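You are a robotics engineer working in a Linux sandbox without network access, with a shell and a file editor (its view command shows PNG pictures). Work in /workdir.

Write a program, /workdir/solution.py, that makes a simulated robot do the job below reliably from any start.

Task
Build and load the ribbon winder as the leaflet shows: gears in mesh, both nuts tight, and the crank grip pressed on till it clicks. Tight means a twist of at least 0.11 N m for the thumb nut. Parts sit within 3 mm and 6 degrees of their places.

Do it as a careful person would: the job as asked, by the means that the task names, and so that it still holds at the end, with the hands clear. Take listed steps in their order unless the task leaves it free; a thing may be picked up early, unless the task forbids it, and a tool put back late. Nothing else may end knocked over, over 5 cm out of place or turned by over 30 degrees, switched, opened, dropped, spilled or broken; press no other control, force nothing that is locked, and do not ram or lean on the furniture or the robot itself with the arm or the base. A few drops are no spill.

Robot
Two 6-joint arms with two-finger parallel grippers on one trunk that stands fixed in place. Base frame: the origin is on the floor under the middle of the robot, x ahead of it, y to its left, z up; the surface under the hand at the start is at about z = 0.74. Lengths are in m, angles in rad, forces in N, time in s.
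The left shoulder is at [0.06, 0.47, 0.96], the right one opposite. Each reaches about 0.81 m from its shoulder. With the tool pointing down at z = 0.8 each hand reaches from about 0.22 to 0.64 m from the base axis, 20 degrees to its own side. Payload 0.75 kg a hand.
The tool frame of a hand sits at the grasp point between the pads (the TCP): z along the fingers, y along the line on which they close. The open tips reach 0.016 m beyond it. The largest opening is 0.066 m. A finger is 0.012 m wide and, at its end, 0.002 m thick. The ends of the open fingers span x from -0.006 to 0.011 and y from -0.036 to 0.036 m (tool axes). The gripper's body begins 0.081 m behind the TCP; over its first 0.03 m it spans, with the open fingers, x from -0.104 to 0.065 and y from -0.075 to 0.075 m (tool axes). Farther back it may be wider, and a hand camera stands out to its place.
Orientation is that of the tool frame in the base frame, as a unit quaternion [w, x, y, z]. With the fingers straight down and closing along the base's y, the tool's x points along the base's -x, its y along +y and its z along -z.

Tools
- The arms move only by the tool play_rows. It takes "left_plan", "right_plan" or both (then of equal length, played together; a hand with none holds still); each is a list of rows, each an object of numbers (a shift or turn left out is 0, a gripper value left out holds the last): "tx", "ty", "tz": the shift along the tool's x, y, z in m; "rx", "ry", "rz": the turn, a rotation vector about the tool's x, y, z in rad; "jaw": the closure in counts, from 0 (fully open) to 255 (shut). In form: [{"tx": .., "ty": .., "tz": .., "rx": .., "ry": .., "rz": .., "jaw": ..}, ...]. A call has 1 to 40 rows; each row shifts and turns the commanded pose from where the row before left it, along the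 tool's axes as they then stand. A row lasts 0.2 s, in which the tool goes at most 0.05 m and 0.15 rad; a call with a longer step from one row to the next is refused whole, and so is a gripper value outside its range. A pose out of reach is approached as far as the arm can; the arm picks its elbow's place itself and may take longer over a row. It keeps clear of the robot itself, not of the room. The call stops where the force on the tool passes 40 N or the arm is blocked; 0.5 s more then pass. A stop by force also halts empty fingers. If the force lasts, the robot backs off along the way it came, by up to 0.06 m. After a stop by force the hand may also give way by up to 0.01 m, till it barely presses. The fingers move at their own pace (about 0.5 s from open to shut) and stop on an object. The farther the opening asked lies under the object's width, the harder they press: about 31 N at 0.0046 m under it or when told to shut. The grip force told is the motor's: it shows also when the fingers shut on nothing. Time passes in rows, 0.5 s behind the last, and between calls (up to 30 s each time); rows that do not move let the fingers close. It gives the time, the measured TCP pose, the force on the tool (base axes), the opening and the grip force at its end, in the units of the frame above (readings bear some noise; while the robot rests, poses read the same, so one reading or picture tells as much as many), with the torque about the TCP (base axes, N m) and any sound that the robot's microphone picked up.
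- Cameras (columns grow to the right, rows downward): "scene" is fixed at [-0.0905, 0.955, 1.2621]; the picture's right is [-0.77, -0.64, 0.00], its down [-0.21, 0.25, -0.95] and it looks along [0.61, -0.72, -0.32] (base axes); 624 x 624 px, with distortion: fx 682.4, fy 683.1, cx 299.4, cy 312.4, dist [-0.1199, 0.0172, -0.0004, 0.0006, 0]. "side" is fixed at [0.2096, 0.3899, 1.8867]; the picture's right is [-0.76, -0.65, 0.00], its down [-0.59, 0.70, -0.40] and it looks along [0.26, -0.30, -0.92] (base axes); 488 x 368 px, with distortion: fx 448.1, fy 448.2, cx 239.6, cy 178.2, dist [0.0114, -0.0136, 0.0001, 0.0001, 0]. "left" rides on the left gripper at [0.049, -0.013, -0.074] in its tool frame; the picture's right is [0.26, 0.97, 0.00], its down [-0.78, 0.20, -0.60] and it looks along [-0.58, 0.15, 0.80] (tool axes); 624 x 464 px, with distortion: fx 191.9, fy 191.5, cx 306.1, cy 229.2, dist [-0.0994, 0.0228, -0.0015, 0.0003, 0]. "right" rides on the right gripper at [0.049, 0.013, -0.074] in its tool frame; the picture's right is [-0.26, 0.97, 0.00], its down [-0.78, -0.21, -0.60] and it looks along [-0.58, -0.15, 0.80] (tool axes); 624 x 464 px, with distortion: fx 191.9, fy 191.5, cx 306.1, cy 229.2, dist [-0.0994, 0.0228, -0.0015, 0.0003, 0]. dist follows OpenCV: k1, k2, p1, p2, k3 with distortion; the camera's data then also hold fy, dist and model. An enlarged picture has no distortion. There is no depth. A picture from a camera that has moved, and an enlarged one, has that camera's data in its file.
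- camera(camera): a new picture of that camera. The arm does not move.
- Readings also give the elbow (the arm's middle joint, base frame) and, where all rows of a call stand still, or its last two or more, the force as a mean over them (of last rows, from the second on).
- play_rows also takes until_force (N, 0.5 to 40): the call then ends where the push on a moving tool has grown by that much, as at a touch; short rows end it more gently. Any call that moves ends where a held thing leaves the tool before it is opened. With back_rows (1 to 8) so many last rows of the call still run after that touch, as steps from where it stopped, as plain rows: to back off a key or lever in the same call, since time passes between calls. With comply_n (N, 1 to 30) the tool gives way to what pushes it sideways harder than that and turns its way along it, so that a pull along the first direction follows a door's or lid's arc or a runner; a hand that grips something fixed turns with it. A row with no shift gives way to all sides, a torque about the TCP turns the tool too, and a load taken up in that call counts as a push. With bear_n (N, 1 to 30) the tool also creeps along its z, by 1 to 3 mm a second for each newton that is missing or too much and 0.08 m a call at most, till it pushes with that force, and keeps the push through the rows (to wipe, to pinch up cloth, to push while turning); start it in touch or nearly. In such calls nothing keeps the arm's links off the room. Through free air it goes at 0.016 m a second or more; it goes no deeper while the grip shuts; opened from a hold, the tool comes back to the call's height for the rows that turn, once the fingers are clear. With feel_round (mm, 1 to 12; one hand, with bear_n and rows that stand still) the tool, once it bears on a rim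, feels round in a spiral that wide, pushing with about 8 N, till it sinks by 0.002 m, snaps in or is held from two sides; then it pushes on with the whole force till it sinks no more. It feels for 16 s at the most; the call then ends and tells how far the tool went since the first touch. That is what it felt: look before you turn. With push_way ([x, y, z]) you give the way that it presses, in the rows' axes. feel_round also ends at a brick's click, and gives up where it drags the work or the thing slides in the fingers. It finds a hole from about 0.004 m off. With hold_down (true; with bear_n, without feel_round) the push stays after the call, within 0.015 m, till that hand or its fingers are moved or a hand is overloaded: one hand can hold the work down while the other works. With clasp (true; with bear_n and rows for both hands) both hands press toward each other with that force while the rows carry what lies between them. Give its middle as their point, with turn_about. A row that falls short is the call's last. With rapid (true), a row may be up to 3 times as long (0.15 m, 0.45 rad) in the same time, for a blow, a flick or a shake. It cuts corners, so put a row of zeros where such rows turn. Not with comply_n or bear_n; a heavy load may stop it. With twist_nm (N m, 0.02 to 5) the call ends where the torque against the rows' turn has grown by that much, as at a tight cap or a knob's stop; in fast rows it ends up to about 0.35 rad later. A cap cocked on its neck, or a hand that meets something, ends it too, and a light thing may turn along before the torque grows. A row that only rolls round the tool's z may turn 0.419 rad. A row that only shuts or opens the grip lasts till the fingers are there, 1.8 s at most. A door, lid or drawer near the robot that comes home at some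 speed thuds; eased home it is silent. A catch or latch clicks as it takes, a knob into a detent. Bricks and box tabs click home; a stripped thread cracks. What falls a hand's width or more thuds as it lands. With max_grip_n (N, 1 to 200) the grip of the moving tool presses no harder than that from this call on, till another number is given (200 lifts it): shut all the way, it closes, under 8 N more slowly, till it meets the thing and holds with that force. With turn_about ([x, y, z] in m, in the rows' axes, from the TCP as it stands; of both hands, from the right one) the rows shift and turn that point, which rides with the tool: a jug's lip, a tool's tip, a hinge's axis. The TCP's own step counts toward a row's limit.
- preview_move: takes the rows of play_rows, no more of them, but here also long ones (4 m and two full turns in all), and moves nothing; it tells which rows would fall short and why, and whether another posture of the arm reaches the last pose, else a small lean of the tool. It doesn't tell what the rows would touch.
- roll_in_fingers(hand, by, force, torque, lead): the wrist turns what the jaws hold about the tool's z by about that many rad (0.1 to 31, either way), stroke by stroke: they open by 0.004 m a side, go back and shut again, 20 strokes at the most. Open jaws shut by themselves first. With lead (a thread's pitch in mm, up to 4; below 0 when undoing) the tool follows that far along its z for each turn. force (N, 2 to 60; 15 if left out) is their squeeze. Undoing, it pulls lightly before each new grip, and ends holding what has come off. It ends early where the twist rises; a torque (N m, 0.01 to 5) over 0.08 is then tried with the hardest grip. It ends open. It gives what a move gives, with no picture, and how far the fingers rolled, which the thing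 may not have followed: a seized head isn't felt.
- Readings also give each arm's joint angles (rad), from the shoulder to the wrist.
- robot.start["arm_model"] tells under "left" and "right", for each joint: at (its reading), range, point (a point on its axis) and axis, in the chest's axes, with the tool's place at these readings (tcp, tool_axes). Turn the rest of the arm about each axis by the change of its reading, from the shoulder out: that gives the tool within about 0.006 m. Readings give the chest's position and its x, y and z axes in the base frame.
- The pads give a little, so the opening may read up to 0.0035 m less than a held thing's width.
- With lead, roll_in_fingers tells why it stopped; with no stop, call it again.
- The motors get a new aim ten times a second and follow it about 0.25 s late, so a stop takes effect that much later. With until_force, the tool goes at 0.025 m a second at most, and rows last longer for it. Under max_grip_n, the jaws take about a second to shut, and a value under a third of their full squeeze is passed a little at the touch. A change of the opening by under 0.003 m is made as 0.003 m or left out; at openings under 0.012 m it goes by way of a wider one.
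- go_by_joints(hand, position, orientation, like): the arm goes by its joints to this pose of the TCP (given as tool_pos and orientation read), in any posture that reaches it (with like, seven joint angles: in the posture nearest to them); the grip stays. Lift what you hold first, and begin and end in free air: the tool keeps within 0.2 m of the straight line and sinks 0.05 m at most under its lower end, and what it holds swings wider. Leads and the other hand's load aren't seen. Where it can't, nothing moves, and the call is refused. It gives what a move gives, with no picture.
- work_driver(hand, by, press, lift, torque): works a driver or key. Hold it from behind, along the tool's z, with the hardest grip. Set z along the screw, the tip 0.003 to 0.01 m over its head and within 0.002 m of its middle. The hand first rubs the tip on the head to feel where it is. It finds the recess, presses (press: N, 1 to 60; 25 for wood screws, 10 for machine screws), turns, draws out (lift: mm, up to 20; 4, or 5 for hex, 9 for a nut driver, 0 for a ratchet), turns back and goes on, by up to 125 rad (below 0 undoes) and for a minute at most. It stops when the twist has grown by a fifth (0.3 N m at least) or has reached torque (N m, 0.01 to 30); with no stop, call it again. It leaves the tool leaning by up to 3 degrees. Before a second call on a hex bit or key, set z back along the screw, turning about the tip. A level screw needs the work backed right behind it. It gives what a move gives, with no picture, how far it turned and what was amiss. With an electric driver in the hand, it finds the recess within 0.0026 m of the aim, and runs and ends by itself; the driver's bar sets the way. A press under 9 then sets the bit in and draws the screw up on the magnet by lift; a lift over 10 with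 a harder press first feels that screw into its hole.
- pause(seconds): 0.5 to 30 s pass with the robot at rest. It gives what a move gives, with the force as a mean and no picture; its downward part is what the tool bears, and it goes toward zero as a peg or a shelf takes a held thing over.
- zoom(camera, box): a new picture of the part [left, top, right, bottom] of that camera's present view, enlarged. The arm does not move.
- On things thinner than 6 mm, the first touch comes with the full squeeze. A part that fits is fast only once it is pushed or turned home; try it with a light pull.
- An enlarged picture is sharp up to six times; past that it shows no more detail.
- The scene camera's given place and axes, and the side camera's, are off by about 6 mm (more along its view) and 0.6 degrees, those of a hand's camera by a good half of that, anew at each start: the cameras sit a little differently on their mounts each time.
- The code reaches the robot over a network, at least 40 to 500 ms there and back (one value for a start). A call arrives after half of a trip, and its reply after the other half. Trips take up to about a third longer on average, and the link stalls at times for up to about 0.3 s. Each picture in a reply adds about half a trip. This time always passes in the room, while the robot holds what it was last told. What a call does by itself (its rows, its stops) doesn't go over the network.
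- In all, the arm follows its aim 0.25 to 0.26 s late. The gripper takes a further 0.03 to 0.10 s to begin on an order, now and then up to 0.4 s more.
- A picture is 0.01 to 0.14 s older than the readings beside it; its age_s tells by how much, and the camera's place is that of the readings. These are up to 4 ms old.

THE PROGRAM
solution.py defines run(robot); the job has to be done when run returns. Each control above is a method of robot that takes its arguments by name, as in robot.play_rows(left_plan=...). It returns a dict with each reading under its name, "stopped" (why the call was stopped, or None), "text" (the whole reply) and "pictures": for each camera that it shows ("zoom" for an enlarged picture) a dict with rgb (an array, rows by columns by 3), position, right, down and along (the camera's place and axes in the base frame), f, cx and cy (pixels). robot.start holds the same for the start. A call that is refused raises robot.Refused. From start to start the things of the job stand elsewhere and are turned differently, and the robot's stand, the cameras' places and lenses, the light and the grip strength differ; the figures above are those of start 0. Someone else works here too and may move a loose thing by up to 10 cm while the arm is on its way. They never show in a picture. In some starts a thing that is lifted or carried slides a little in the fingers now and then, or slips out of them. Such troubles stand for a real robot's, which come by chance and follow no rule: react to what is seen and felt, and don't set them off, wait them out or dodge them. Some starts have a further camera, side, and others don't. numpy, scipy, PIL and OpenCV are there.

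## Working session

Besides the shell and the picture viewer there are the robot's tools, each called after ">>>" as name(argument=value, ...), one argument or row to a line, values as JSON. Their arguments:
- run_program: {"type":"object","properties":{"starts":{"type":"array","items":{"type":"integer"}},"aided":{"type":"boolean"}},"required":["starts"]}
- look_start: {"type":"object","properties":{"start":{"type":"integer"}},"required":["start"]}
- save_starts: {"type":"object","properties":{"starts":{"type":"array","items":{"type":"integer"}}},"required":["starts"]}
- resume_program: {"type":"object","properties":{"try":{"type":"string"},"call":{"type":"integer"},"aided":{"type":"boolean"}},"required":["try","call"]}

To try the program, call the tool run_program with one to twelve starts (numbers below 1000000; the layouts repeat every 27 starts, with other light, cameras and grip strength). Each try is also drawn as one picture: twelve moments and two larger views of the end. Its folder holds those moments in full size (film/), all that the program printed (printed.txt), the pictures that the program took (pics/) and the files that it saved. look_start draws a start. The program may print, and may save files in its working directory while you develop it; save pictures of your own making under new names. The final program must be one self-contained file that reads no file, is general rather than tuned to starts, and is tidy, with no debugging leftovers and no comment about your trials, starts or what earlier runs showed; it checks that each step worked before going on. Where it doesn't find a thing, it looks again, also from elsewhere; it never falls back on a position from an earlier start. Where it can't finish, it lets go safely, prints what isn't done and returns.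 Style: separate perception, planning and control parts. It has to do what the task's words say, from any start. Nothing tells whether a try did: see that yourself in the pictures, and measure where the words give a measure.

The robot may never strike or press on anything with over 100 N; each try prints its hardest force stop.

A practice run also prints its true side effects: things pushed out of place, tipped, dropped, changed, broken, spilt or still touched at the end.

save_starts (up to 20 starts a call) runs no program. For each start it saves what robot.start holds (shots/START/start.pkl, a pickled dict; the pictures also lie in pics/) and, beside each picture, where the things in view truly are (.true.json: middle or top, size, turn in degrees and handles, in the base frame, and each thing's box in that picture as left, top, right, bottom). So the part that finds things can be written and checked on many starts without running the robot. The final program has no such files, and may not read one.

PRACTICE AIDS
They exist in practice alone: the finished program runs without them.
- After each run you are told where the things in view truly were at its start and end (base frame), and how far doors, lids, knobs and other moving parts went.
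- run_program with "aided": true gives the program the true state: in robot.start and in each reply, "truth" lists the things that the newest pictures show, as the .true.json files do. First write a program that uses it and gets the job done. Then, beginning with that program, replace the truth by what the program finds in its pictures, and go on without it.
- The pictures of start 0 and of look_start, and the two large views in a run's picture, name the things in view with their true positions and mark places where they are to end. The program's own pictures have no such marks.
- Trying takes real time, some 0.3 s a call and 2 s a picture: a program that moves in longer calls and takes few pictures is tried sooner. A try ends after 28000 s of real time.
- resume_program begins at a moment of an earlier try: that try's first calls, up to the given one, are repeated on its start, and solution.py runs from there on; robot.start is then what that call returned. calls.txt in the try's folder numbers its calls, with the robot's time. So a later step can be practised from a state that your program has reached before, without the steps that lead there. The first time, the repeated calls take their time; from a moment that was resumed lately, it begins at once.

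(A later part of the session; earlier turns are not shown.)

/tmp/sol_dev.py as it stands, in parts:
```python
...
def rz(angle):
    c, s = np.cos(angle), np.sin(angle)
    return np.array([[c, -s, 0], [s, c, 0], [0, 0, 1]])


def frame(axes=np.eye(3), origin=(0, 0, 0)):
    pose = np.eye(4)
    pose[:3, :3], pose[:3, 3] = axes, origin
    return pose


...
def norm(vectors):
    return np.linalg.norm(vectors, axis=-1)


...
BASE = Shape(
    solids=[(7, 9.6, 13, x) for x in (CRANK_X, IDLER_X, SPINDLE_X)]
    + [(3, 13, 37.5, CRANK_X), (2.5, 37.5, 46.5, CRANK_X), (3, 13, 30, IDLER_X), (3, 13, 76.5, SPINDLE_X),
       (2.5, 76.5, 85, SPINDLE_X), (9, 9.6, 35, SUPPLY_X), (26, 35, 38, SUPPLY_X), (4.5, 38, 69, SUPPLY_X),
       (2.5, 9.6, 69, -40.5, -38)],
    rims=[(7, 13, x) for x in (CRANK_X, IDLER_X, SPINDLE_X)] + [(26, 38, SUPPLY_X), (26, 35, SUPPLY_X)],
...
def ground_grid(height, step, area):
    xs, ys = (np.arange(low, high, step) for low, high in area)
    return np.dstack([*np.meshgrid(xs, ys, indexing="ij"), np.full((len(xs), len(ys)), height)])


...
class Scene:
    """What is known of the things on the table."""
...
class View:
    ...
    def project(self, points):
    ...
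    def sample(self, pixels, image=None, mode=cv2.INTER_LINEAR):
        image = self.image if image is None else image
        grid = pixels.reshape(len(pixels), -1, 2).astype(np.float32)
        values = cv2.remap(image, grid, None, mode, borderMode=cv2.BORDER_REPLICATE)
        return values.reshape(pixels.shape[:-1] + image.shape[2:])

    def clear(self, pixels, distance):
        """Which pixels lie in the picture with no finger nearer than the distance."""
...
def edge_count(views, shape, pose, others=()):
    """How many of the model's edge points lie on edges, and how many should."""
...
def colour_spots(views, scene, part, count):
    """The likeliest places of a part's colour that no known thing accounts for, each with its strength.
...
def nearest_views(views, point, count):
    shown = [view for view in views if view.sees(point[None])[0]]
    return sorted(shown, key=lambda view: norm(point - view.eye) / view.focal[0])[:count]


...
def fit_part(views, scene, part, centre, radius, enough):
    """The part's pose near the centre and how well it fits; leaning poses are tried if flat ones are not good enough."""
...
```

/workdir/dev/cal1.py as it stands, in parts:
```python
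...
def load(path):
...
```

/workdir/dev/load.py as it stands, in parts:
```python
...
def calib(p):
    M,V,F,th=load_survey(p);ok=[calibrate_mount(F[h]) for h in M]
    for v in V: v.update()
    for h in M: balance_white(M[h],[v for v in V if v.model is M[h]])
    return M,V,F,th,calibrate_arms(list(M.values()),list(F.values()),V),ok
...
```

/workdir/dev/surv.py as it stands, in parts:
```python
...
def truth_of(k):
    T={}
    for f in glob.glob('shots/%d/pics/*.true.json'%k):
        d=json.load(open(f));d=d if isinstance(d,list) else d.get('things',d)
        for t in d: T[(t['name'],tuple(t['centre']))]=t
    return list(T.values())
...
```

```bash
cd /workdir && cat src/60_control.py
```

```text
# ======================================================================================
# Control
# ======================================================================================

ROW_SHIFT, ROW_TURN = 0.048, 0.145
LEAD_LIMIT = np.array([0.2, 0.2, 0.2, 0.07, 0.07, 0.04])
JOINT_STIFFNESS = np.array([140, 250, 220, 200, 400, 200])
JOINT_DRAG = np.array([0.003, 0.02, 0.005, 0.004, 0.005, 0.005])


class Link:
    """The robot, with its newest readings."""

    def __init__(self, robot):
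        self.robot, self.reply = robot, robot.start
        self.heard = ""

    def call(self, name, **arguments):
        try:
            reply = getattr(self.robot, name)(**arguments)
        except self.robot.Refused as refusal:
            raise Trouble(f"{name} was refused: {refusal}") from None
        if "time_s" in reply:
            self.reply = reply
            self.heard += str(reply.get("heard", ""))
        return reply


class Arm:
    """Moves one arm to true poses.

    Each joint trails its command by a sag and, against its motion, by a drag. Both are added to the
    command, and both are learnt from where the joint comes to rest.
    """

    def __init__(self, link, side):
        self.link, self.side = link, side
        self.model = ArmModel(side, link.reply)
        self.lens = link.reply["pictures"][side]
        self.command = self.model.read_pose(link.reply)
        self.lag = np.c_[np.zeros(6), JOINT_DRAG]
        self.doubt = np.array([np.diag([drag, 0.3 * drag]) ** 2 for drag in JOINT_DRAG])

    @property
    def pose(self):
        return self.model.true_pose(self.link.reply)

    @property
    def joints(self):
        return self.model.inverse(self.model.read_pose(self.link.reply)) + self.model.offsets

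    @property
    def gap(self):
        return self.link.reply[self.side + "_finger_gap"]

    @property
    def force(self):
        return np.array(self.link.reply[self.side + "_wrist_force"])

    @property
    def twist(self):
        """The torque against a roll in the tightening sense."""
        return -np.array(self.link.reply[self.side + "_ft_torque"]) @ self.pose[:3, 2]

    def send(self, rows, **options):
        """Plays the rows; gives the reason if they were stopped."""
        for first in range(0, len(rows), 40):
            reply = self.link.call("play_rows", **{self.side + "_plan": rows[first:first + 40]}, **options)
            stopped = reply["stopped"] or ("the pose was out of reach" if "out of reach" in reply["text"] else None)
            if stopped:
                self.resync()
                return stopped
        return None

    def play(self, commands):
        """Sends commanded poses as rows; gives the reason if they were stopped."""
        rows = []
        for target in commands:
            start, whole = self.command, twist_between(self.command, target)
            count = int(max(norm(whole[:3]) / ROW_TURN, norm(whole[3:]) / ROW_SHIFT)) + 1
            for share in np.arange(1, count + 1) / count:
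                pose = between(start, target, share)
                step = inv(self.command) @ pose
                values = np.r_[step[:3, 3], rotvec(step[:3, :3])].tolist()
                rows.append(dict(zip(("tx", "ty", "tz", "rx", "ry", "rz"), values)))
                self.command = pose
        return self.send(rows)

    def resync(self):
        """Takes up the command anew after the robot has changed it by itself."""
        self.command = self.model.read_pose(self.link.reply)
        self.doubt[:, 0, 0] += JOINT_DRAG ** 2

    def follow(self, path, free=True):
        """Follows true joint angles. In free air the arm learns from where it ends."""
        start = self.joints
        steps = np.diff(np.vstack([start, *path]), axis=0)
        way, commands = np.zeros(6), []
        for q, step in zip(path, steps):
            way = np.where(abs(step) > 5e-5, np.sign(step), way)
            commands.append(q - self.model.offsets + self.lag[:, 0] + self.lag[:, 1] * way)
        commands += [commands[-1], commands[-1] - self.lag[:, 1] * way]
        stopped = self.play([self.model.forward(q) for q in commands])
        if stopped:
            raise Trouble(f"the {self.side} arm stopped: {stopped}")
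        if free:
            self.learn(start, path[-1], way)

    def learn(self, start, aim, way):
        travel = norm(aim[:3] - start[:3]) + 0.3 * norm(aim[3:] - start[3:])
        for joint, (miss, moved) in enumerate(zip(aim - self.joints, self.joints - start)):
            drag, doubt = JOINT_DRAG[joint], self.doubt[joint]
            doubt += np.diag([0.05 + travel, 0.02 + 0.2 * travel]) ** 2 * drag ** 2 / 4
            if abs(moved) > 0.001 or abs(miss) > 0.001:
                row = np.array([1, way[joint]])
                gain = doubt @ row / (row @ doubt @ row + 0.002 ** 2)
                self.lag[joint] += gain * miss
                self.lag[joint, 1] = np.clip(self.lag[joint, 1], 0.3 * drag, 2 * drag)
                doubt -= np.outer(gain, row @ doubt)

    def line(self, pose, step=0.015, free=True):
        """Goes straight to the pose, so far in each row."""
        self.follow(straight_path(self.model, self.pose, pose, step), free)

    def swing(self, pose):
        self.follow(swing_path(self.model, self.pose, pose))

    def settle(self, pose, point=PINCH, within=0.7 * MM, tries=4):
        """Corrects till the point of the tool stands where the pose has it, most closely sideways."""
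        for _ in range(tries):
            miss = apply(pose, point) - apply(self.pose, point)
            if norm(miss * [1, 1, 0.3]) < within:
                return
            self.line(pose, 0.005)

    def lower(self, pose, give):
        """Goes down to the pose, aiming up to so much deeper where it lags; gives how far above it it ends."""
        extra = 0
        while True:
            self.line(raised(pose, -extra), 0.004, free=False)
            left = (apply(self.pose, PINCH) - apply(pose, PINCH))[2]
            if left < 0.8 * MM or extra >= give:
                return left
            extra = min(give, extra + max(left, 2 * MM))

    def haul(self, way):
        """Pulls what the fingers hold along the poses, aiming further ahead the more the tool lags."""
        poses = [between(a, b, share) for a, b in itertools.pairwise([self.pose, *way]) for share in np.linspace(0, 1, 20)]
        places, lead = np.array([pose[:2, 3] for pose in poses]), np.zeros(6)
        lengths = np.r_[0, np.cumsum(norm(np.diff(places, axis=0)))]
        for _ in range(40):
            done = lengths[norm(places - self.pose[:2, 3]).argmin()]
            if done > lengths[-1] - 0.005:
                break
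            aim = poses[np.searchsorted(lengths, min(done + 0.02, lengths[-1]))]
            command = twisted(self.model.forward(joints_toward(self.model, aim) - self.model.offsets + self.lag[:, 0]), lead)
            stopped = self.play([between(self.command, command, share) for share in (0.25, 0.5, 0.75, 1)])
            lead = np.clip(lead + 0.5 * twist_between(self.pose, aim), -LEAD_LIMIT, LEAD_LIMIT)
            if stopped or self.gap < 2 * MM:
                break
        self.line(self.pose, free=False)

    def feel(self):
        """Bears lightly on a rim and feels round for the hole."""
        if not self.send([{}] * 2, bear_n=1.5, feel_round=5, push_way=(-UP @ self.pose[:3, :3]).tolist()):
            self.resync()

    def wiggle(self, pose, point, turn):
        """Aims at the pose while circling round it and turning to and fro about an upright line through the point."""
        q = joints_toward(self.model, pose)
        aim = self.model.forward(q - self.model.offsets + self.lag[:, 0] + self.lag[:, 1] * np.sign(q - self.joints))
        self.play([shift(*3.5 * MM * way) @ swivelled(aim, point, turn * way[1]) for way in circle(12)] + [aim])
        self.line(pose, free=False)

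    def bear(self, pose, force, sway=0.0):
        """Pushes straight down from the pose with about that force, spirals out by the sway and back, and stays."""
        q = joints_toward(self.model, pose)
        effort = -force * self.model.screws(q, apply(pose, PINCH))[5]
        level = q - self.model.offsets + self.lag[:, 0]
        bearing_down = level + effort / JOINT_STIFFNESS + self.lag[:, 1] * np.tanh(effort) * (0, 1, 0, 0, 0, 0)
        rise = [self.model.forward(level + (bearing_down - level) * share) for share in (0.4, 0.7, 1)]
        spiral = np.tile(circle(8), (3, 1)) * sway * np.sin(np.linspace(0.3, np.pi, 24))[:, None]
        stopped = self.play(rise + [shift(*way) @ rise[-1] for way in spiral if sway])
        note("press", force, twist_between(pose, self.pose), self.force, self.link.heard)
        if stopped:
            raise Trouble(f"the {self.side} arm stopped: {stopped}")

    def roll(self, angle, step=0.41, **options):
        """Rolls the tool about its own axis; gives the reason if it was stopped."""
        count = int(abs(angle) / step) + 1
        self.command = self.command @ frame(rz(angle))
        return self.send([{"rz": float(angle / count)}] * count, **options)

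    def jaws(self, gap, squeeze=FULL_SQUEEZE):
        """Opens the fingers to the gap; at zero they shut on what is between them."""
        self.send([{"jaw": round(255 * (1 - float(np.clip(gap / FULL_GAP, 0, 1))))}], max_grip_n=squeeze)

    def look(self):
        return View(self.link.call("camera", camera=self.side)["pictures"][self.side], self.model, self.link.reply)

    def zoom(self, box):
        reply = self.link.call("zoom", camera=self.side, box=[int(side) for side in box])
        return View(reply["pictures"]["zoom"], self.model, self.link.reply)

    def zoom_on(self, points):
        """An enlarged picture that takes in all the points."""
        whole = View(self.lens, self.model, self.link.reply)
        pixels = np.clip(whole.project(points), 0, whole.size)
        half = np.clip(np.ptp(pixels, axis=0) / whole.size, 1 / 6, 1).max() * whole.size / 2
        middle = np.clip((pixels.min(0) + pixels.max(0)) / 2, half, whole.size - half)
        return self.zoom(np.r_[middle - half, middle + half])
```

```bash
cd /workdir && cat src/70_job.py
```

```text
# ======================================================================================
# The job
# ======================================================================================

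SURVEY = [((0.42, 0.33, 0.98), 0, 25), ((0.52, 0.38, 0.95), 0, 25), ((0.50, 0.38, 0.96), 85, 10),
          ((0.50, 0.17, 0.96), -60, 5), ((0.45, 0.10, 0.95), 10, 25), ((0.36, 0.12, 0.96), 55, 10)]
FINGER_BOX = (180, 140, 440, 333)
STROKE = 2.6
THREAD_START = 5 * MM
TIGHT, FIRM = 0.17, 0.25
HOVER = 0.1
TEETH = 8 * MM
ATTEMPTS = 8


@dataclass
class Load:
    """A part in a hand's fingers."""
    arm: Arm
    part: Part
    width: float
    held: np.ndarray       # the part's pose in the tool's frame

    @property
    def pose(self):
        return self.arm.pose @ self.held


class Job:
    """Takes the leaflet's steps in order, and checks each."""

    def __init__(self, robot):
        self.link = Link(robot)
        self.arms = {side: Arm(self.link, side) for side in SIDES}
        self.models = [arm.model for arm in self.arms.values()]
        self.scene = self.load = None
        self.to_do = [part.name for part in make_kit()]

    # ---- getting about ----

    def travel(self, arm, pose):
        part, points = None, np.zeros((0, 3))
        if self.load and self.load.arm is arm:
            part, points = self.load.part, apply(self.load.held, self.load.part.shape.skin[::3])
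        arm.follow(plan_travel(arm.model, Room(self.scene.relief([part])), arm.pose, pose, arm.gap, points))

    def park(self, arm):
        rest = hand_pose((0.3, SIDES[arm.side] * 0.45, 1.0), 0)
        if norm(rest[:3, 3] - arm.pose[:3, 3]) > 0.03:
            self.travel(arm, rest) if self.scene else arm.swing(rest)

    def use(self, side):
        """The arm of that side, once the other is out of its way."""
        self.park(next(arm for arm in self.arms.values() if arm.side != side))
        return self.arms[side]

    # ---- looking ----

    def tour(self, arm):
        """Pictures of the arm's half of the table."""
        views, sign = [], SIDES[arm.side]
        for (x, y, z), yaw, tilt in SURVEY:
            arm.swing(hand_pose((x, sign * y, z), -sign * yaw * DEG, tilt * DEG))
            views.append(arm.look())
        return views

    def survey(self):
        finger_views, views = [], []
        for side, sign in SIDES.items():
            arm = self.use(side)
            arm.swing(hand_pose((0.27, sign * 0.2, 0.9), 0, -0.2))
            finger_views.append(arm.zoom(FINGER_BOX))
            if not calibrate_mount(finger_views[-1]):
                raise Trouble(f"the {side} camera does not see its fingers")
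            own = self.tour(arm)
            balance_white(arm.model, own)
            views += own
        *boards, plate = calibrate_arms(self.models, finger_views, views)
        self.scene = read_scene(views, boards, plate)

    def search(self, part):
        """Looks for a part that is not where it was, first round there and then all over the table."""
        views = []
        near = sorted(SIDES, key=lambda side: norm(self.arms[side].pose[:3, 3] - self.scene.base[:3, 3]))
        part.pose = None
        for side in near:
            arm = self.use(side)
            arm.line(raised(arm.pose, max(0, self.scene.table + 0.16 - apply(arm.pose, PINCH)[2])))
            views += [arm.look()] + self.tour(arm)
            part.pose = find_part(views, self.scene, part)
            if part.pose is not None:
                return
        raise Trouble(f"the {part.name} is nowhere to be seen")

    def inspect(self, part, side, pose):
        """Looks closely at a part from the pose; False if it had to be searched for."""
        arm = self.use(side)
        arm.jaws(FULL_GAP)
        self.travel(arm, pose)
        found = examine([arm.zoom_on(part.centre + (part.radius + 0.012) * BALL)], self.scene, part)
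        if found is None:
            self.search(part)
            return False
        part.pose = found
        return True

    def measure_base(self):
        """Measures the base from above, and looks further round if it isn't there."""
        side, pose = plan_look(self.scene, self.models, self.scene.base[:3, 3] + 0.09 * UP)
        arm = self.use(side)
        self.travel(arm, pose)
        views = [arm.look()]
        pose, share = find_base(views, self.scene)
        if share < 0.5:
            pose, share = find_base(views + self.tour(arm), self.scene)
        note("base", round(share, 2), pose)
        if share < 0.4:
            raise Trouble("the base is nowhere to be seen")
        self.scene.move_base(pose)

    def track_base(self, arm, view):
        """Updates the base's pose from a picture, with a wider one if it isn't where it was."""
        pose, share = fit_base([view], self.scene, self.scene.base)
        if share < 0.4:
            pose, share = max((pose, share), find_base([view, arm.look()], self.scene), key=lambda fit: fit[1])
        note("base", round(share, 2), pose, twist_between(self.scene.base, pose))
        if share < 0.3:
            raise Trouble("the base is not where it was")
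        self.scene.move_base(pose)

    # ---- handling ----

    def take(self, part, planner):
        """Picks the part up by the planner's move, after a close look; gives the move."""
        seen_from = None
        for _ in range(6):
            if part.pose is None:
                self.search(part)
            move = planner()
            if move is None and seen_from is not None:
                raise Trouble(f"the {part.name} lies where no hand can take it")
            if move is None:
                side, pose = plan_look(self.scene, self.models, part.centre)
            else:
                side, pose = move.take.model.side, raised(move.take.pose, 0.03)
            if seen_from is not None and seen_from[0] == side and norm((pose - seen_from[1])[:3, 3]) < 0.03:
                self.pinch(self.use(side), part, move.take)
                return move
            seen_from = (side, pose) if self.inspect(part, side, pose) else None
        raise Trouble(f"the {part.name} could not be made out")

    def pinch(self, arm, part, take):
        """Goes down on the part, grips it and lifts it."""
        arm.jaws(take.opening)
        top = apply(part.pose, part.shape.skin)[:, 2].max()
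        over = raised(take.pose, max(top - apply(take.pose, PINCH)[2] + 0.004, 0.008))
        self.travel(arm, over)
        arm.settle(over, within=MM)
        arm.line(raised(take.pose, 2 * MM), 0.004)
        arm.settle(take.pose, within=MM, tries=2)
        note("take", part.name, twist_between(arm.pose, take.pose), take.width, take.opening, take.pose)
        if arm.lower(take.pose, 0.004) > 0.006:
            raise Trouble(f"the fingers did not get down to the {part.name}")
        arm.jaws(0, part.squeeze)
        note("gap", arm.gap)
        if not -0.007 < arm.gap - take.width < 0.004:
            raise Trouble(f"the {part.name} was missed")
        held = inv(arm.pose) @ take.swung
        held[1, 3] -= apply(held, apply(take.grasp, PINCH) * UP)[1]
        self.load, part.mounted = Load(arm, part, take.width, held), False
        arm.line(raised(arm.pose, 0.02), 0.008)

    def let_go(self):
        load, self.load = self.load, None
        load.part.pose = load.pose
        load.arm.jaws(load.width + OPENING)
        load.arm.line(raised(load.arm.pose, 0.03), 0.008)

    def sight(self, around=()):
        """Measures how the part sits in the fingers, in a picture that takes in some other points too."""
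        load = self.load
        view = load.arm.zoom_on(np.vstack([apply(load.pose, load.part.shape.skin[::7] * 1.1), *around]))
        load.held, share = fit_held(view, load.part, load.held)
        note("held", load.part.name, round(share, 2), load.pose)
        if share < 0.25:
            raise Trouble(f"the {load.part.name} is not seen in the fingers")
        load.part.pose = load.pose
        return view

    def set_down(self, put, goal, keep_out=nowhere):
        """Carries the load to a free place and lets it go there."""
        load = self.load
        arm, part = load.arm, load.part
        for _ in range(3):
            self.travel(arm, raised(put, 0.02))
            self.sight()
            planned, put = put, aligned(put, load.held, goal)
            if norm(twist_between(planned, put)[:3]) < 5 * DEG:
                break
            tiers = staging_tiers(self.scene, self.models, part, keep_out)
            put, goal = plan_put(self.scene, arm.model, part, load.held, load.width, tiers)
        arm.line(raised(put, 0.004), 0.006)
        arm.settle(raised(put, 0.004), within=MM)
        arm.lower(raised(put, -0.001), 0.004)
        self.let_go()
        if lean_of(part.pose) < (part.rights_from + 5) * DEG:
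            part.pose = frame(rz(yaw_of(part.pose)), part.pose[:3, 3])
        part.pose = self.scene.ground().resting(part.shape, part.pose)

    def clear_away(self, part, keep_out):
        move = self.take(part, lambda: plan_staging(self.scene, self.models, part, keep_out))
        self.set_down(move.put, move.goal, keep_out)

    def bring_base(self):
        """Pulls the base to where the hands reach its posts, after clearing its way."""
        for _ in range(5):
            if base_in_reach(self.models, self.scene.base, 0.02):
                return
            way = plan_drag(self.scene, self.models)

            def swept(points, margin):
                return np.any([plate_covers(pose, points, margin) for pose in way], 0)

            for part in self.scene.parts:
                if part.pose is not None and not part.mounted and swept(part.centre, part.radius + 0.015):
                    self.clear_away(part, swept)
            self.tow(way)
        raise Trouble("the base could not be brought within reach")

    def tow(self, way):
        side, grasp = plan_towing_grasp(self.scene, self.models)
        arm = self.use(side)
        arm.jaws(0.024)
        self.travel(arm, raised(grasp, 0.05))
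        before = self.scene.base
        self.track_base(arm, arm.look())
        pose = self.scene.base
        if norm((pose - before)[:3, 3]) > 0.01:
            return
        grasp = shift(*(pose - before)[:3, 3]) @ grasp
        arm.line(raised(grasp, 0.04), 0.008)
        arm.line(grasp, 0.008)
        arm.settle(grasp, within=MM)
        arm.jaws(0)
        note("gap", arm.gap)
        start = arm.pose
        arm.haul([towing_pose(arm.model, start, pose, step) for step in way])
        towed = arm.pose @ inv(start) @ pose
        self.scene.move_base(frame(rz(yaw_of(towed)), (*towed[:2, 3], pose[2, 3])))
        arm.jaws(0.024)
        arm.line(raised(arm.pose, 0.07), 0.01)
        self.measure_base()

    # ---- putting parts on their posts ----

    def fetch(self, part):
        """Brings the part over its post, by way of handier places if need be."""
        for _ in range(6):
            move = self.take(part, lambda: plan_fetch(self.scene, self.models, part))
            if not move.staging:
                break
            self.set_down(move.put, move.goal)
        else:
            raise Trouble(f"the {part.name} cannot be brought to its post")
        load = self.load
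        self.travel(load.arm, raised(move.put, HOVER - part.post[2] * MM))
        self.sight()
        self.track_base(load.arm, load.arm.look())
        put, _ = plan_put(self.scene, load.arm.model, part, load.held, load.width, [[(self.scene.seat(part), 0)]])
        self.travel(load.arm, raised(put, part.rise + 0.008))

    def height(self):
        """How high the load is over its seat."""
        return (inv(self.scene.seat(self.load.part)) @ self.load.pose)[2, 3]

    def aim(self):
        """Measures load and post in one picture and brings the load just over the post; gives the tool's pose at the seat."""
        arm, part = self.load.arm, self.load.part
        top = raised(self.scene.seat(part), part.rise)[:3, 3]
        self.track_base(arm, self.sight([top + 0.03 * BALL, top - 0.03 * UP + 0.04 * BALL]))
        seat, held = self.scene.seat(part), self.load.held
        if part.shape is NUT:
            if lean_of(held) < 172 * DEG or norm(held[:2, 3]) > 0.004:
                raise Trouble(f"the {part.name} sits askew in the fingers")
            held = frame(ry(np.pi), held[:3, 3])
        seated = aligned(arm.pose, held, seat)
        if part.shape is GRIP:
            arm.settle(raised(seated, part.rise + 0.018), held[:3, 3], MM)
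        arm.line(raised(seated, part.rise + 0.003), 0.004)
        arm.settle(raised(seated, part.rise + 0.003), held[:3, 3], 0.6 * MM)
        note("offer", (inv(seat) @ self.load.pose)[:3, 3] - part.rise * UP)
        return seated

    def back_off(self):
        """Lifts the load clear of its post."""
        arm = self.load.arm
        arm.line(raised(arm.pose, 0.003), 0.003, free=False)
        arm.line(raised(arm.pose, self.load.part.rise + 0.008 - self.height()), 0.004)

    def enter(self):
        """Starts the load on its post; gives the tool's pose at the seat."""
        arm, rise = self.load.arm, self.load.part.rise
        for _ in range(4):
            seated = self.aim()
            for depth in (0.003, 0.007):
                arm.line(raised(seated, rise - depth), 0.003, free=False)
            note("entry", (self.height() - rise) / MM, arm.force)
            if self.height() > rise - 0.004:
                arm.feel()
                note("felt", (self.height() - rise) / MM, arm.force)
            if self.height() < rise - 0.004:
                return seated
            self.back_off()
        raise Trouble(f"the {self.load.part.name} does not go onto its post")

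    def slide_home(self, seated):
        """Lowers the load along its post. Where it hangs it is wiggled; where teeth stand on teeth it is turned."""
        arm, part, stalls = self.load.arm, self.load.part, 0
        post, geared = self.scene.seat(part)[:3, 3], part.shape in (SMALL_GEAR, SPINDLE)
        while self.height() > 1.5 * MM and stalls < 3 + geared:
            before = self.height()
            if geared and stalls > 1 and before < TEETH:
                for turn in (0, 0.14):
                    seated = swivelled(seated, post, turn)
                    arm.line(raised(seated, TEETH), 0.004, free=False)
            goal = raised(seated, max(before - 0.009, -0.002 - 0.002 * min(stalls, 2)))
            if stalls:
                arm.wiggle(goal, post, 0.1 * min(stalls, 2))
            else:
                arm.line(goal, 0.004, free=False)
            stalls = stalls + 1 if self.height() > before - 2 * MM else 0
            note("slide", (inv(self.scene.seat(self.load.part)) @ self.load.pose)[:3, 3], arm.force)

    def slip_on(self, part):
        if not self.scene.is_seated(part):
            self.fetch(part)
            self.slide_home(self.enter())
            arm = self.load.arm
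            self.let_go()
            self.check_seat(arm, part)

    def look_at_post(self, arm, part, enough):
        """Finds whether enough of the part's edges show on its post, and how high it is."""
        seat = self.scene.seat(part)
        part.mounted = False
        view = arm.zoom_on(np.vstack([apply(seat, part.middle) + (part.radius + 0.02) * BALL,
                                      (*seat[:2, 3], self.scene.table) + 0.04 * BALL]))
        self.track_base(arm, view)
        pose, share = fit_on_post(view, self.scene, part)
        note("check", part.name, round(share, 2), pose, inv(self.scene.seat(part)) @ pose)
        part.pose, part.mounted = (pose, True) if share > enough else (None, False)

    def check_seat(self, arm, part):
        self.look_at_post(arm, part, 0.27)
        if not self.scene.is_seated(part):
            raise Trouble(f"the {part.name} does not sit in its place")
        seat = self.scene.seat(part)
        part.pose = seat @ frame(rz(yaw_of(inv(seat) @ part.pose)))

    # ---- the nuts ----

    def start_nut(self):
        """Sets the nut on its stud and turns it till it bears a light pull."""
        arm, rise = self.load.arm, self.load.part.rise
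        for _ in range(5):
            arm.roll(-STROKE - arm.joints[5])
            seated = self.aim()
            arm.line(raised(seated, rise - 0.002), 0.003, free=False)
            for sway in (3.5 * MM, 4.5 * MM):
                arm.bear(raised(seated, THREAD_START - MM), 3, sway)
                note("entry", (self.height() - rise) / MM, arm.force)
                if self.height() < rise - 4.5 * MM:
                    break
            arm.roll(STROKE - arm.joints[5])
            rest = arm.pose
            arm.line(raised(rest, 0.007), 0.003, free=False)
            note("pull", twist_between(rest, arm.pose), arm.force)
            lift = (arm.pose - rest)[2, 3]
            if lift < 3.5 * MM:
                arm.line(raised(arm.pose, -lift), 0.003, free=False)
                return
            self.back_off()
        raise Trouble(f"the {self.load.part.name} does not take the thread")

    def regrip(self, arm, part, roll):
        """Opens the fingers, winds the wrist back to the roll, finds the nut and takes it anew."""
        width, height = np.array(part.pinch) * MM
        arm.jaws(width + OPENING)
        arm.roll(roll - arm.joints[5])
        pose, share = fit_nut(arm.zoom_on(part.centre + 0.028 * BALL), self.scene, part)
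        note("examine", part.name, round(share, 2), pose, (pose - part.pose)[:3, 3])
        if share < 0.35:
            part.pose, part.mounted = None, False
            raise Trouble(f"the {part.name} is not seen on its stud")
        self.scene.move_base(shift(*(pose - part.pose)[:2, 3], 0) @ self.scene.base)
        part.pose = frame(part.pose[:3, :3], pose[:3, 3])
        grasp = frame(turn_onto(arm.pose[:3, 2], -UP) @ arm.pose[:3, :3], pose[:3, 3] + (height - 2 * MM + TIP) * UP)
        if (arm.pose - grasp)[2, 3] > 5 * MM:
            arm.settle(raised(grasp, 0.014), TIP * UP, MM)
        arm.settle(grasp, TIP * UP, 0.9 * MM)
        note("offer", apply(arm.pose, TIP * UP) - pose[:3, 3])
        arm.jaws(0)
        if abs(arm.gap - width) > 0.003:
            raise Trouble(f"the fingers lost the {part.name}")

    def screw_on(self, part):
        if part.mounted:
            arm = self.use("right")
            arm.jaws(part.pinch[0] * MM + OPENING)
            self.travel(arm, hand_pose(part.centre + 0.015 * UP, bearing(part.centre - arm.model.shoulder)))
        else:
            self.fetch(part)
            self.start_nut()
            arm, self.load = self.load.arm, None
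            part.pose, part.mounted = raised(self.scene.seat(part), THREAD_START), True
        for _ in range(16):
            self.regrip(arm, part, -STROKE)
            stopped = arm.roll(STROKE - arm.joints[5], twist_nm=0.12)
            note("stroke", arm.joints[5], arm.twist, arm.force, apply(inv(self.scene.seat(part)) @ arm.pose, TIP * UP), arm.gap)
            if stopped and self.wrench(arm, part):
                break
        else:
            raise Trouble(f"the {part.name} does not get tight")
        arm.jaws(part.pinch[0] * MM + OPENING)
        arm.line(raised(arm.pose, 0.03), 0.008)
        self.check_seat(arm, part)

    def wrench(self, arm, part):
        """Twists the nut slowly with the full grip; True if it resists as a tight one does."""
        self.regrip(arm, part, -0.1)
        most = 0
        for _ in range(12):
            arm.roll(0.03, 0.015)
            most = max(most, arm.twist)
            if most > FIRM:
                break
        note("wrench", most, _)
        return most > TIGHT

    # ---- the crank grip ----

    def measure_pin(self):
        """Finds how the large gear is turned, from two sides."""
        gear, arm, views = self.scene.parts[0], self.use("right"), []
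        arm.jaws(FULL_GAP)
        for turn in (-0.9, 0.9):
            self.travel(arm, hand_pose(gear.centre + 0.045 * UP, bearing(gear.centre - arm.model.shoulder) + turn))
            views.append(arm.zoom_on(gear.centre + 0.045 * BALL))
            self.track_base(arm, views[-1])
        gear.pose = fit_pin(views, self.scene, gear)
        note("check", gear.name, gear.pose)

    def press_on(self, part):
        self.measure_pin()
        self.fetch(part)
        arm, self.link.heard = self.load.arm, ""
        seated = self.enter()
        arm.line(raised(seated, MM), 0.003, free=False)
        for force, sway in ((4, 0), (7, 3), (9, 3.5), (11, 3.5), (13, 4)):
            touching = raised(seated, (arm.pose - seated)[2, 3])
            arm.bear(touching, force, sway * MM)
            arm.bear(touching, 0)
            if "snap" in self.link.heard or "click" in self.link.heard:
                self.let_go()
                part.mounted = True
                return
        raise Trouble(f"the {part.name} does not click")

    # ---- the whole ----

    def put_aside(self):
        """Sets the load down on a free place."""
        arm, part = self.load.arm, self.load.part
        arm.line(raised(arm.pose, 0.003), 0.003, free=False)
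        self.sight()
        tiers = staging_tiers(self.scene, self.models, part, nowhere)
        self.set_down(*plan_put(self.scene, arm.model, part, self.load.held, self.load.width, tiers))

    def free_hands(self):
        """Leaves both hands empty and clear of the work, whatever went before."""
        for arm in self.arms.values():
            if self.load and self.load.arm is arm:
                if arm.gap > 0.4 * self.load.width:
                    try:
                        self.put_aside()
                    except Trouble as trouble:
                        print(f"{trouble}; letting go where it is")
                if self.load:
                    self.load.part.pose, self.load = None, None
            clear = self.scene.table + 0.12 - apply(arm.pose, PINCH)[2] if self.scene else 0
            if clear > 0:
                arm.jaws(arm.gap + OPENING)
                arm.line(raised(arm.pose, clear), 0.008, free=False)

    def recover(self, part):
        """Frees the hands, measures the base and, if the part is lost, looks whether it is on its post."""
        self.free_hands()
        self.measure_base()
        if part.pose is None:
            side, pose = plan_look(self.scene, self.models, raised(self.scene.seat(part), part.rise)[:3, 3])
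            arm = self.use(side)
            arm.jaws(FULL_GAP)
            self.travel(arm, raised(pose, 2 * part.middle[2] - 0.015))
            self.look_at_post(arm, part, 0.38)

    def mount(self, part):
        """Puts a part in its place, starting afresh after each mishap."""
        method = {NUT: self.screw_on, GRIP: self.press_on}.get(part.shape, self.slip_on)
        for attempt in range(ATTEMPTS):
            try:
                if attempt:
                    self.recover(part)
                self.bring_base()
                return method(part)
            except Trouble as trouble:
                note("trouble", str(trouble))
                print(f"{part.name}, attempt {attempt + 1}: {trouble}")
        raise Trouble(f"the {part.name} could not be fitted")

    def build(self):
        self.survey()
        for part in self.scene.parts:
            self.mount(part)
            self.to_do.remove(part.name)

    def finish(self):
        self.free_hands()
        for arm in self.arms.values():
            self.park(arm)


def run(robot):
    job = Job(robot)
    for step in (job.build, job.finish):
        try:
            step()
        except Trouble as trouble:
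            print(f"Stopped: {trouble}.")
    print(f"Not done: {', '.join(job.to_do)}." if job.to_do else "The winder is built and loaded.")
```

```bash
cd /workdir && cat dev/logger.py dev/full.py dev/build.sh dev/surv.py dev/load.py dev/sum.py
```

```text
import pickle
LOG=[]
class Logger:
    def __init__(s,robot):
        s._r=robot;s.start=robot.start;s.Refused=robot.Refused;LOG.append(('start',{},robot.start));s.n=0
    def __getattr__(s,n):
        def f(**k):
            r=getattr(s._r,n)(**k);LOG.append((n,k,r));s.n+=1;return r
        return f
def _f(a):
    if isinstance(a,np.ndarray) and a.shape==(4,4): return '<%.1f %.1f %.1f y%.0f l%.1f>'%(*(a[:3,3]/MM),yaw_of(a)/DEG,lean_of(a)/DEG)
    if isinstance(a,np.ndarray) and a.shape==(6,): return '(%.1f %.1f %.1f|%.1f %.1f %.1f)'%(*(a[:3]/DEG),*(a[3:]/MM))
    if isinstance(a,np.ndarray) and a.shape==(3,): return '[%.1f %.1f %.1f]'%tuple(a/MM if abs(a).max()<.2 else a)
    if isinstance(a,float): return '%.4g'%a
    return str(a)
NOTES=[];N0=[0]
def ncalls(): return N0[0]+sum(l[0] not in('note','start') for l in LOG)
def note(*a):
    a=a if isinstance(a[0],str) else ('-',*a)
    LOG.append(('note',a,None));NOTES.append('%d %s'%(ncalls(),' '.join(map(_f,a))))
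def dump():
    pickle.dump(LOG,open('log.pkl','wb'));open('notes.txt','w').write('\n'.join(NOTES)+'\n')
def save_state(job,name,extra=None):
    n=ncalls();sc=job.scene;note('state',name)
    pickle.dump(dict(arms={h:(a.model.errors,a.model.tint,a.model.given_mount,a.model.shoulder,a.lens,a.command,a.lag,a.doubt) for h,a in job.arms.items()},boards=sc.boards,base=sc.base,parts=[(p.pose,p.mounted) for p in sc.parts],start=job.start0,n=n,extra=extra,reply=job.link.reply),open('state_%s.pkl'%name,'wb'))
def load_state(robot,path,n=None):
    S=pickle.load(open(path,'rb'));now=robot.start;robot.start=S['start'];job=Job(robot);job.link.reply=now if 'time_s' in now else S.get('reply') or job.link.call('pause',seconds=.5);job.extra=S.get('extra');job.start0=S['start'];LOG[0]=('start',{},S['start']);LOG.append(('pause',{},job.link.reply));N0[0]=S.get('n',n)-1;note('n0',N0[0]);NOTES.pop()
    for h,a in job.arms.items(): a.model.errors,a.model.tint,a.model.given_mount,a.model.shoulder,a.lens,a.command,a.lag,a.doubt=S['arms'][h]
    job.scene=Scene(S['boards'],S['base'])
    for p,(T,m) in zip(job.scene.parts,S['parts']): p.pose,p.mounted=T,m
    note('cal',{h:(a.model.errors,a.model.tint) for h,a in job.arms.items()},S['boards']+[S['base']]);NOTES.pop()
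    return job
def begin(robot):
    job=Job(robot);job.start0=robot.start;job.survey()
    note('cal',{h:(a.model.errors,a.model.tint) for h,a in job.arms.items()},job.scene.boards+[job.scene.base]);NOTES.pop();save_state(job,'survey');return job

def truth(job,name):
    return [(*t['centre'],t.get('yaw'),t.get('tilt')) for t in job.link.reply.get('truth',[]) if t['name']==name]
def guarded(f):
    def run(robot):
        try: f(Logger(robot))
        except Exception:
            import traceback;print(traceback.format_exc()[-900:])
        finally: dump()
    return run
def extra_text(r): return [l for l in r['text'].split('\n') if not l.startswith(('left_','right_','chest','time_s')) and 'joints allow' not in l]
_run,_survey,_mount=run,Job.survey,Job.mount
def _s(job):
    _survey(job);note('cal',{h:(a.model.errors,a.model.tint) for h,a in job.arms.items()},job.scene.boards+[job.scene.base]);NOTES.pop()
    note('found',*[p.pose for p in job.scene.parts]);save_state(job,'survey')
def _m(job,part):
    _mount(job,part);note('done',part.name,job.link.reply['time_s'],*truth(job,part.name if part.shape is not NUT else 'thumb nut'));save_state(job,part.name.replace(' ','_'))
Job.survey,Job.mount=_s,_m
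@guarded
def run(robot):
    Job.start0=robot.start;_run(robot)
cd /workdir; cat src/*.py dev/logger.py dev/$1.py > solution.py; python -m py_compile solution.py && rm -rf __pycache__
# read_scene on all stored surveys against truth
from load import *
import json
def truth_of(k):
    T={}
    for f in glob.glob('shots/%d/pics/*.true.json'%k):
        d=json.load(open(f));d=d if isinstance(d,list) else d.get('things',d)
        for t in d: T[(t['name'],tuple(t['centre']))]=t
    return list(T.values())
if __name__=='__main__':
  S={}
  for path in sys.argv[1:]:
    k=int(path.split('start')[1])
    try: M,V,F,th,poses,ok=calib(path)
    except Exception as e: print(path,e);continue
    t0=time.time();sc=read_scene(V,poses[:2],poses[2]);T=truth_of(k%27);out=[];S[k]=(poses,sc.base,[p.pose for p in sc.parts])
    for p in sc.parts:
        if p.pose is None: out.append(p.name[-4:]+' NONE');continue
        t=min((t for t in T if t['name']==('thumb nut' if p.shape is NUT else p.name)),key=lambda t:norm(t['centre']-p.centre),default=None)
        if t is None: out.append('?');continue
        d=norm(t['centre']-p.centre)/MM;out.append('%.0f'%d+(' l%.0f/%s'%(lean_of(p.pose)/DEG,t.get('tilt')) if p.shape is GRIP or lean_of(p.pose)>.1 or t.get('tilt') else '')+(' az%.0f'%(bearing(p.pose[:3,2])/DEG) if p.shape is GRIP else ''))
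    print(path[5:],'%.0fs'%(time.time()-t0),' | '.join(out))
  pickle.dump(S,open('/tmp/scenes.pkl','wb'))
import sys,glob,pickle,time; sys.path.insert(0,'/workdir/dev')
from sheet import sheet
def source(upto=99): return ''.join(open(f).read() for f in sorted(glob.glob('/workdir/src/*.py')) if int(f.split('/')[-1][:2])<=upto)
open('/tmp/sol_dev.py','w').write(source()); sys.path.insert(0,'/tmp')
import sol_dev; sol_dev.note=lambda *a:None
from sol_dev import *
np.set_printoptions(suppress=True,linewidth=190,precision=2)
def load_survey(path):
    L=pickle.load(open(path+'/log.pkl','rb'));S=L[0][2];M={h:ArmModel(h,S) for h in SIDES};V=[];F={};th={};last=S
    for n,a,r in L:
        if r and 'time_s' in r: last=r
        if r and 'truth' in r: 
            c={}
            for t in r['truth']: c.setdefault(t['name'],[]).append(t)
            for k in c:
                if len(c[k])>=len(th.get(k,[])): th[k]=c[k]
        if n=='camera': V.append(View(r['pictures'][a['camera']],M[a['camera']],last))
        if n=='zoom' and a['camera'] not in F: F[a['camera']]=View(r['pictures']['zoom'],M[a['camera']],last)
    return M,V,F,th
def draw(v,items,scale=1,mask=False):
    im=np.clip(v.image,0,255).astype(np.uint8)
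    if mask:
        g=np.dstack(np.meshgrid(np.arange(v.size[0]*1.),np.arange(v.size[1]*1.)));im[~v.clear(g,5),2]+=70
    im=cv2.resize(im,None,fx=scale,fy=scale,interpolation=cv2.INTER_CUBIC)
    for px,col in items:
        for u in px: cv2.circle(im,tuple(np.round(((u+.5)*scale-.5)*8).astype(int).tolist()),6,col,-1,cv2.LINE_AA,3)
    return im
def calib(p):
    M,V,F,th=load_survey(p);ok=[calibrate_mount(F[h]) for h in M]
    for v in V: v.update()
    for h in M: balance_white(M[h],[v for v in V if v.model is M[h]])
    return M,V,F,th,calibrate_arms(list(M.values()),list(F.values()),V),ok
def plot(series,w=760,h=160):
    im=np.full((h,w,3),255,np.uint8);lo=min(np.min(s) for s in series)-1;hi=max(np.max(s) for s in series)+1
    for g in np.arange(np.ceil(lo/10)*10,hi,10): y=int((hi-g)/(hi-lo)*h);cv2.line(im,(0,y),(w,y),(220,220,220));cv2.putText(im,'%d'%g,(0,y),0,.35,(0,0,0))
    for s,c in zip(series,((0,0,255),(255,0,0),(0,160,0))):
        P=np.c_[np.linspace(20,w-5,len(s)),(hi-np.array(s))/(hi-lo)*h].astype(np.int32);cv2.polylines(im,[P],False,c,1,cv2.LINE_AA)
        for p in P: cv2.circle(im,tuple(p.tolist()),2,c,-1)
    return im
def load_views(path):
    "all views of a run with the logged calibration; each has .tag (last note) and .i"
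    L=[l for l in pickle.load(open(path+'/log.pkl','rb')) if l[0]!='note' or isinstance(l[1][0],str)];S=L[0][2];M={h:ArmModel(h,S) for h in SIDES};last=S;V=[];tag=None;poses=None
    for n,a,r in L:
        if n=='note' and a[0]=='cal':
            poses=a[2]
            for h in M: M[h].errors,M[h].tint=a[1][h]
    for i,(n,a,r) in enumerate(L):
        if n=='note': tag=a
        elif 'time_s' in r: last=r
        if n in('camera','zoom') and a['camera'] in M:
            v=View(list(r['pictures'].values())[0],M[a['camera']],last);v.tag=tag;v.i=i;v.kind=n;V.append(v)
    return M,V,poses,L
def n0(L): return next((a[1] for n,a,r in L if n=='note' and a[0]=='n0'),0)
# sum.py run... : short digest of notes
import sys,re
for p in sys.argv[1:]:
    N=open(p+'/notes.txt').read().split('\n');out=[];cur=[]
    for l in N:
        w=l.split(' ',2)
        if len(w)<3: continue
        n,k,r=w;sh=re.search(r' ?(\d\.\d+|\b0\b|\b1\b) <',' '+r)
        if k in('examine','held','base','check') and sh:
            s=float(sh.group(1));lim={'examine':.5,'held':.45,'base':.42,'check':.45}[k]
            if s<lim: cur.append('%s:%s%.2f'%(n,k[0],s))
            elif k=='examine': cur.append('e')
            if k=='check' and r.count('<')==2: cur.append('z'+r.split('<')[2].split()[2])
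        elif k in('entry','felt'): cur.append('%s%.0f'%(k[0].upper(),float(r.split()[0])))
        elif k=='wrench': cur.append('W'+r.replace(' ','/'))
        elif k=='press': cur.append('P'+r.split()[0])
        elif k=='trouble': cur.append('[%s %s]'%(n,r[:70].replace('the ','').replace('stopped: stopped in','stop')))
        elif k=='done':
            m=re.match(r'(\D+) ([\d.]+)',r);out.append('%s@%s %s'%(m.group(1).split()[-1],n,' '.join(cur)));cur=[]
    print(p[5:],'|',' | '.join(out),'|| '+' '.join(cur) if cur else '')
```

```bash
cd /workdir && ls runs | tail -30 | tr '\n' ' '; cat runs/039_start12/notes.txt | head -20; cat > dev/t.py <<'E'
from surv import *
M,V,F,th,poses,ok=calib('runs/039_start12')
sc=Scene(poses[:2],poses[2])
turned = (poses[2] @ frame(rz(yaw)) for yaw in (0, np.pi))
sc = Scene(poses[:2], max(turned, key=lambda pose: edge_count(V, BASE, pose)[0]))
print([b[:3,3] for b in sc.boards], sc.base[:3,3])
for t in truth_of(12): print(t['name'],t['centre'],t.get('tilt'))
part=sc.parts[0]
for spot,st in colour_spots(V,sc,part,5):
    near=nearest_views(V,spot,3)
    pose,share=fit_part(near,sc,part,spot,0.008,0)
    print(spot,st,share,pose[:3,3],len(near))
E
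python dev/t.py
```

```text
026_start1 027_start1 028_start1 029_start1 030_start1 031_start1 032_start1 033_start1 034_start0 034_start1 035_start2 035_start3 035_start4 035_start5 035_start6 035_start7 036_start2 036_start6 037_start2 037_start6 038_start10 038_start16 038_start2 038_start4 038_start6 038_start7 039_start11 039_start12 039_start8 039_start9 30 found <786.7 -175.5 741.3 y126 l0.1> <558.5 -388.5 754.3 y-0 l0.0> <635.0 126.7 754.9 y-0 l0.1> <546.7 140.2 754.5 y-0 l0.2> <657.3 224.0 755.0 y0 l0.1> <534.7 -245.1 754.7 y-0 l0.0> <627.8 -397.3 754.3 y0 l0.0> <520.5 -294.9 760.4 y14 l87.8> <572.0 238.3 753.8 y-0 l1.0>
30 state survey
34 base 0.72 <593.2 -76.3 740.7 y41 l0.1> (0.1 0.0 0.1|-0.5 -0.1 -0.1)
38 gap 0.0056
50 base 0.69 <495.5 -83.1 741.5 y40 l0.1>
53 base 0.71 <495.8 -83.0 741.1 y40 l0.2> (0.1 -0.1 -0.0|0.2 0.1 -0.5)
56 gap 0.0057
69 base 0.66 <372.5 -94.6 740.9 y37 l0.4>
69 trouble a thing lies out of reach
71 base 0.73 <372.8 -94.4 741.6 y37 l0.1>
71 trouble a thing lies out of reach
73 base 0.72 <372.5 -94.6 741.8 y37 l0.1>
73 trouble a thing lies out of reach
75 base 0.74 <372.7 -94.4 741.5 y37 l0.1>
75 trouble a thing lies out of reach
77 base 0.75 <372.5 -94.5 741.6 y37 l0.1>
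77 trouble a thing lies out of reach
79 base 0.73 <372.5 -94.8 741.7 y37 l0.0>
79 trouble a thing lies out of reach
81 base 0.72 <373.0 -94.6 741.8 y37 l0.2>
[array([ 0.61, -0.35,  0.74]), array([0.6 , 0.19, 0.74])] [ 0.58 -0.07  0.74]
winder base [0.591, -0.077, 0.783] 0
large gear [0.662, -0.319, 0.766] 0
small gear [0.554, -0.39, 0.763] 0
geared spindle [0.633, 0.126, 0.785] 0
empty core [0.545, 0.14, 0.766] 0
top flange [0.656, 0.223, 0.76] 0
supply roll [0.57, 0.238, 0.766] 0
thumb nut [0.531, -0.246, 0.76] 0
thumb nut [0.623, -0.399, 0.76] 0
crank grip [0.501, -0.316, 0.761] 88
gear board [0.614, -0.346, 0.747] 0
[ 0.8  -0.02  0.75] 0.45421866 0.25360865139303385 [ 0.8  -0.03  0.74] 3
[ 0.8  -0.17  0.75] 0.43668863 0.35815472521419567 [ 0.8  -0.16  0.74] 3
[ 0.79 -0.08  0.75] 0.36127275 0.276065577364669 [ 0.79 -0.08  0.74] 3
[0.8  0.09 0.75] 0.32077628 0.26037394457563184 [0.8  0.08 0.74] 3
[0.51 0.27 0.76] 0.31310174 0.044849247870984564 [0.52 0.28 0.75] 3
```

>>> look_start(
  start=12,
)

```text
time_s: 0.0
left_tool_pos: [0.3633, 0.6706, 1.0417]
left_orientation: [-0.016, 0.0, 1.0, -0.01]
left_wrist_force: [0.5, 0.8, -0.8]
left_ft_torque: [-0.03, 0.01, -0.01]
left_finger_gap: 0.066
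left_gripper_force: 0.1
left_joint angles: [-0.583, 0.04, 0.0, 1.585, -0.002, 1.553, -0.585]
left_elbow: [0.1199, 0.5091, 1.257]
right_tool_pos: [0.3656, -0.2031, 1.0217]
right_orientation: [-0.004, -0.001, 1.0, -0.004]
right_wrist_force: [0.4, 0.5, -0.6]
right_ft_torque: [0.03, -0.03, 0.0]
right_finger_gap: 0.066
right_gripper_force: 0.0
right_joint angles: [0.719, 0.169, 0.0, 1.482, 0.0, 1.503, 0.716]
right_elbow: [0.1421, -0.3981, 1.2461]
chest position: [-0.0002, 0.0001, 0.96]
chest axes: [[1.0, 0.0, 0.0], [0.0, 1.0, 0.0], [0.0, 0.0, 1.0]]
pictures: runs/040_start12/pics/000_scene.png, runs/040_start12/pics/000_right.png, runs/040_start12/pics/000_left.png, runs/040_start12/pics/000_side.png
```

```bash
cd /workdir && cat > dev/t.py <<'E'
from surv import *
M,V,F,th,poses,ok=calib('runs/039_start12')
grid=ground_grid(0.75,0.002,((0.17,1.0),(-0.62,0.58)))
tot=np.zeros(grid.shape[:2]+(3,));W=np.zeros(grid.shape[:2])
for v in V:
    px,d=v.project(grid),norm(grid-v.eye);w=v.clear(px,d)*(v.eye[2]-grid[...,2]).clip(0)**2/d**4
    tot+=w[...,None]*v.sample(px);W+=w
im=(tot/(W[...,None]+1e-9))[::-1,::-1].astype(np.uint8)
im=cv2.resize(im,None,fx=1.6,fy=1.6)
cv2.imwrite('/tmp/a.png',im[...,::-1])
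E
python dev/t.py
```

```text
(no output)
```

View /tmp/a.png

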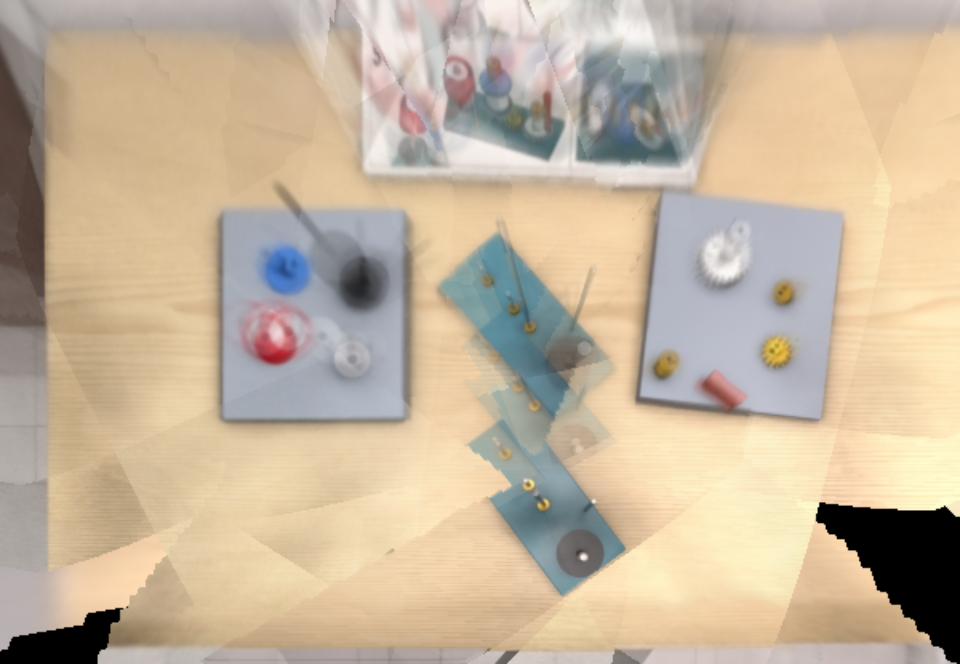

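```bash
cd /workdir && python dev/sum.py runs/034_* runs/035_* runs/036_* runs/037_* runs/038_* runs/039_* | sed 's/\( e\)\+/ e/g' | grep -o 'start[0-9]* \|grip@[^|]*' | tr '\n' ' ' | sed 's/start/\nstart/g'; echo; python - <<'E'
import pickle,glob
for p in sorted(glob.glob('runs/03[489]_*/log.pkl')):
    L=pickle.load(open(p,'rb'))
    print(p,{str(r.get('heard')) for n,a,r in L if r and r.get('heard')})
E
```

```text
start0  grip@474 e E-8 P5 P7  
runs/034_start0/log.pkl {'snap'}Traceback (most recent call last):
  File "/workdir/dev/sum.py", line 4, in <module>
    N=open(p+'/notes.txt').read().split('\n');out=[];cur=[]
      ~~~~^^^^^^^^^^^^^^^^
FileNotFoundError: [Errno 2] No such file or directory: 'runs/034_start1/notes.txt'
Traceback (most recent call last):
  File "<stdin>", line 3, in <module>
EOFError: Ran out of input
```

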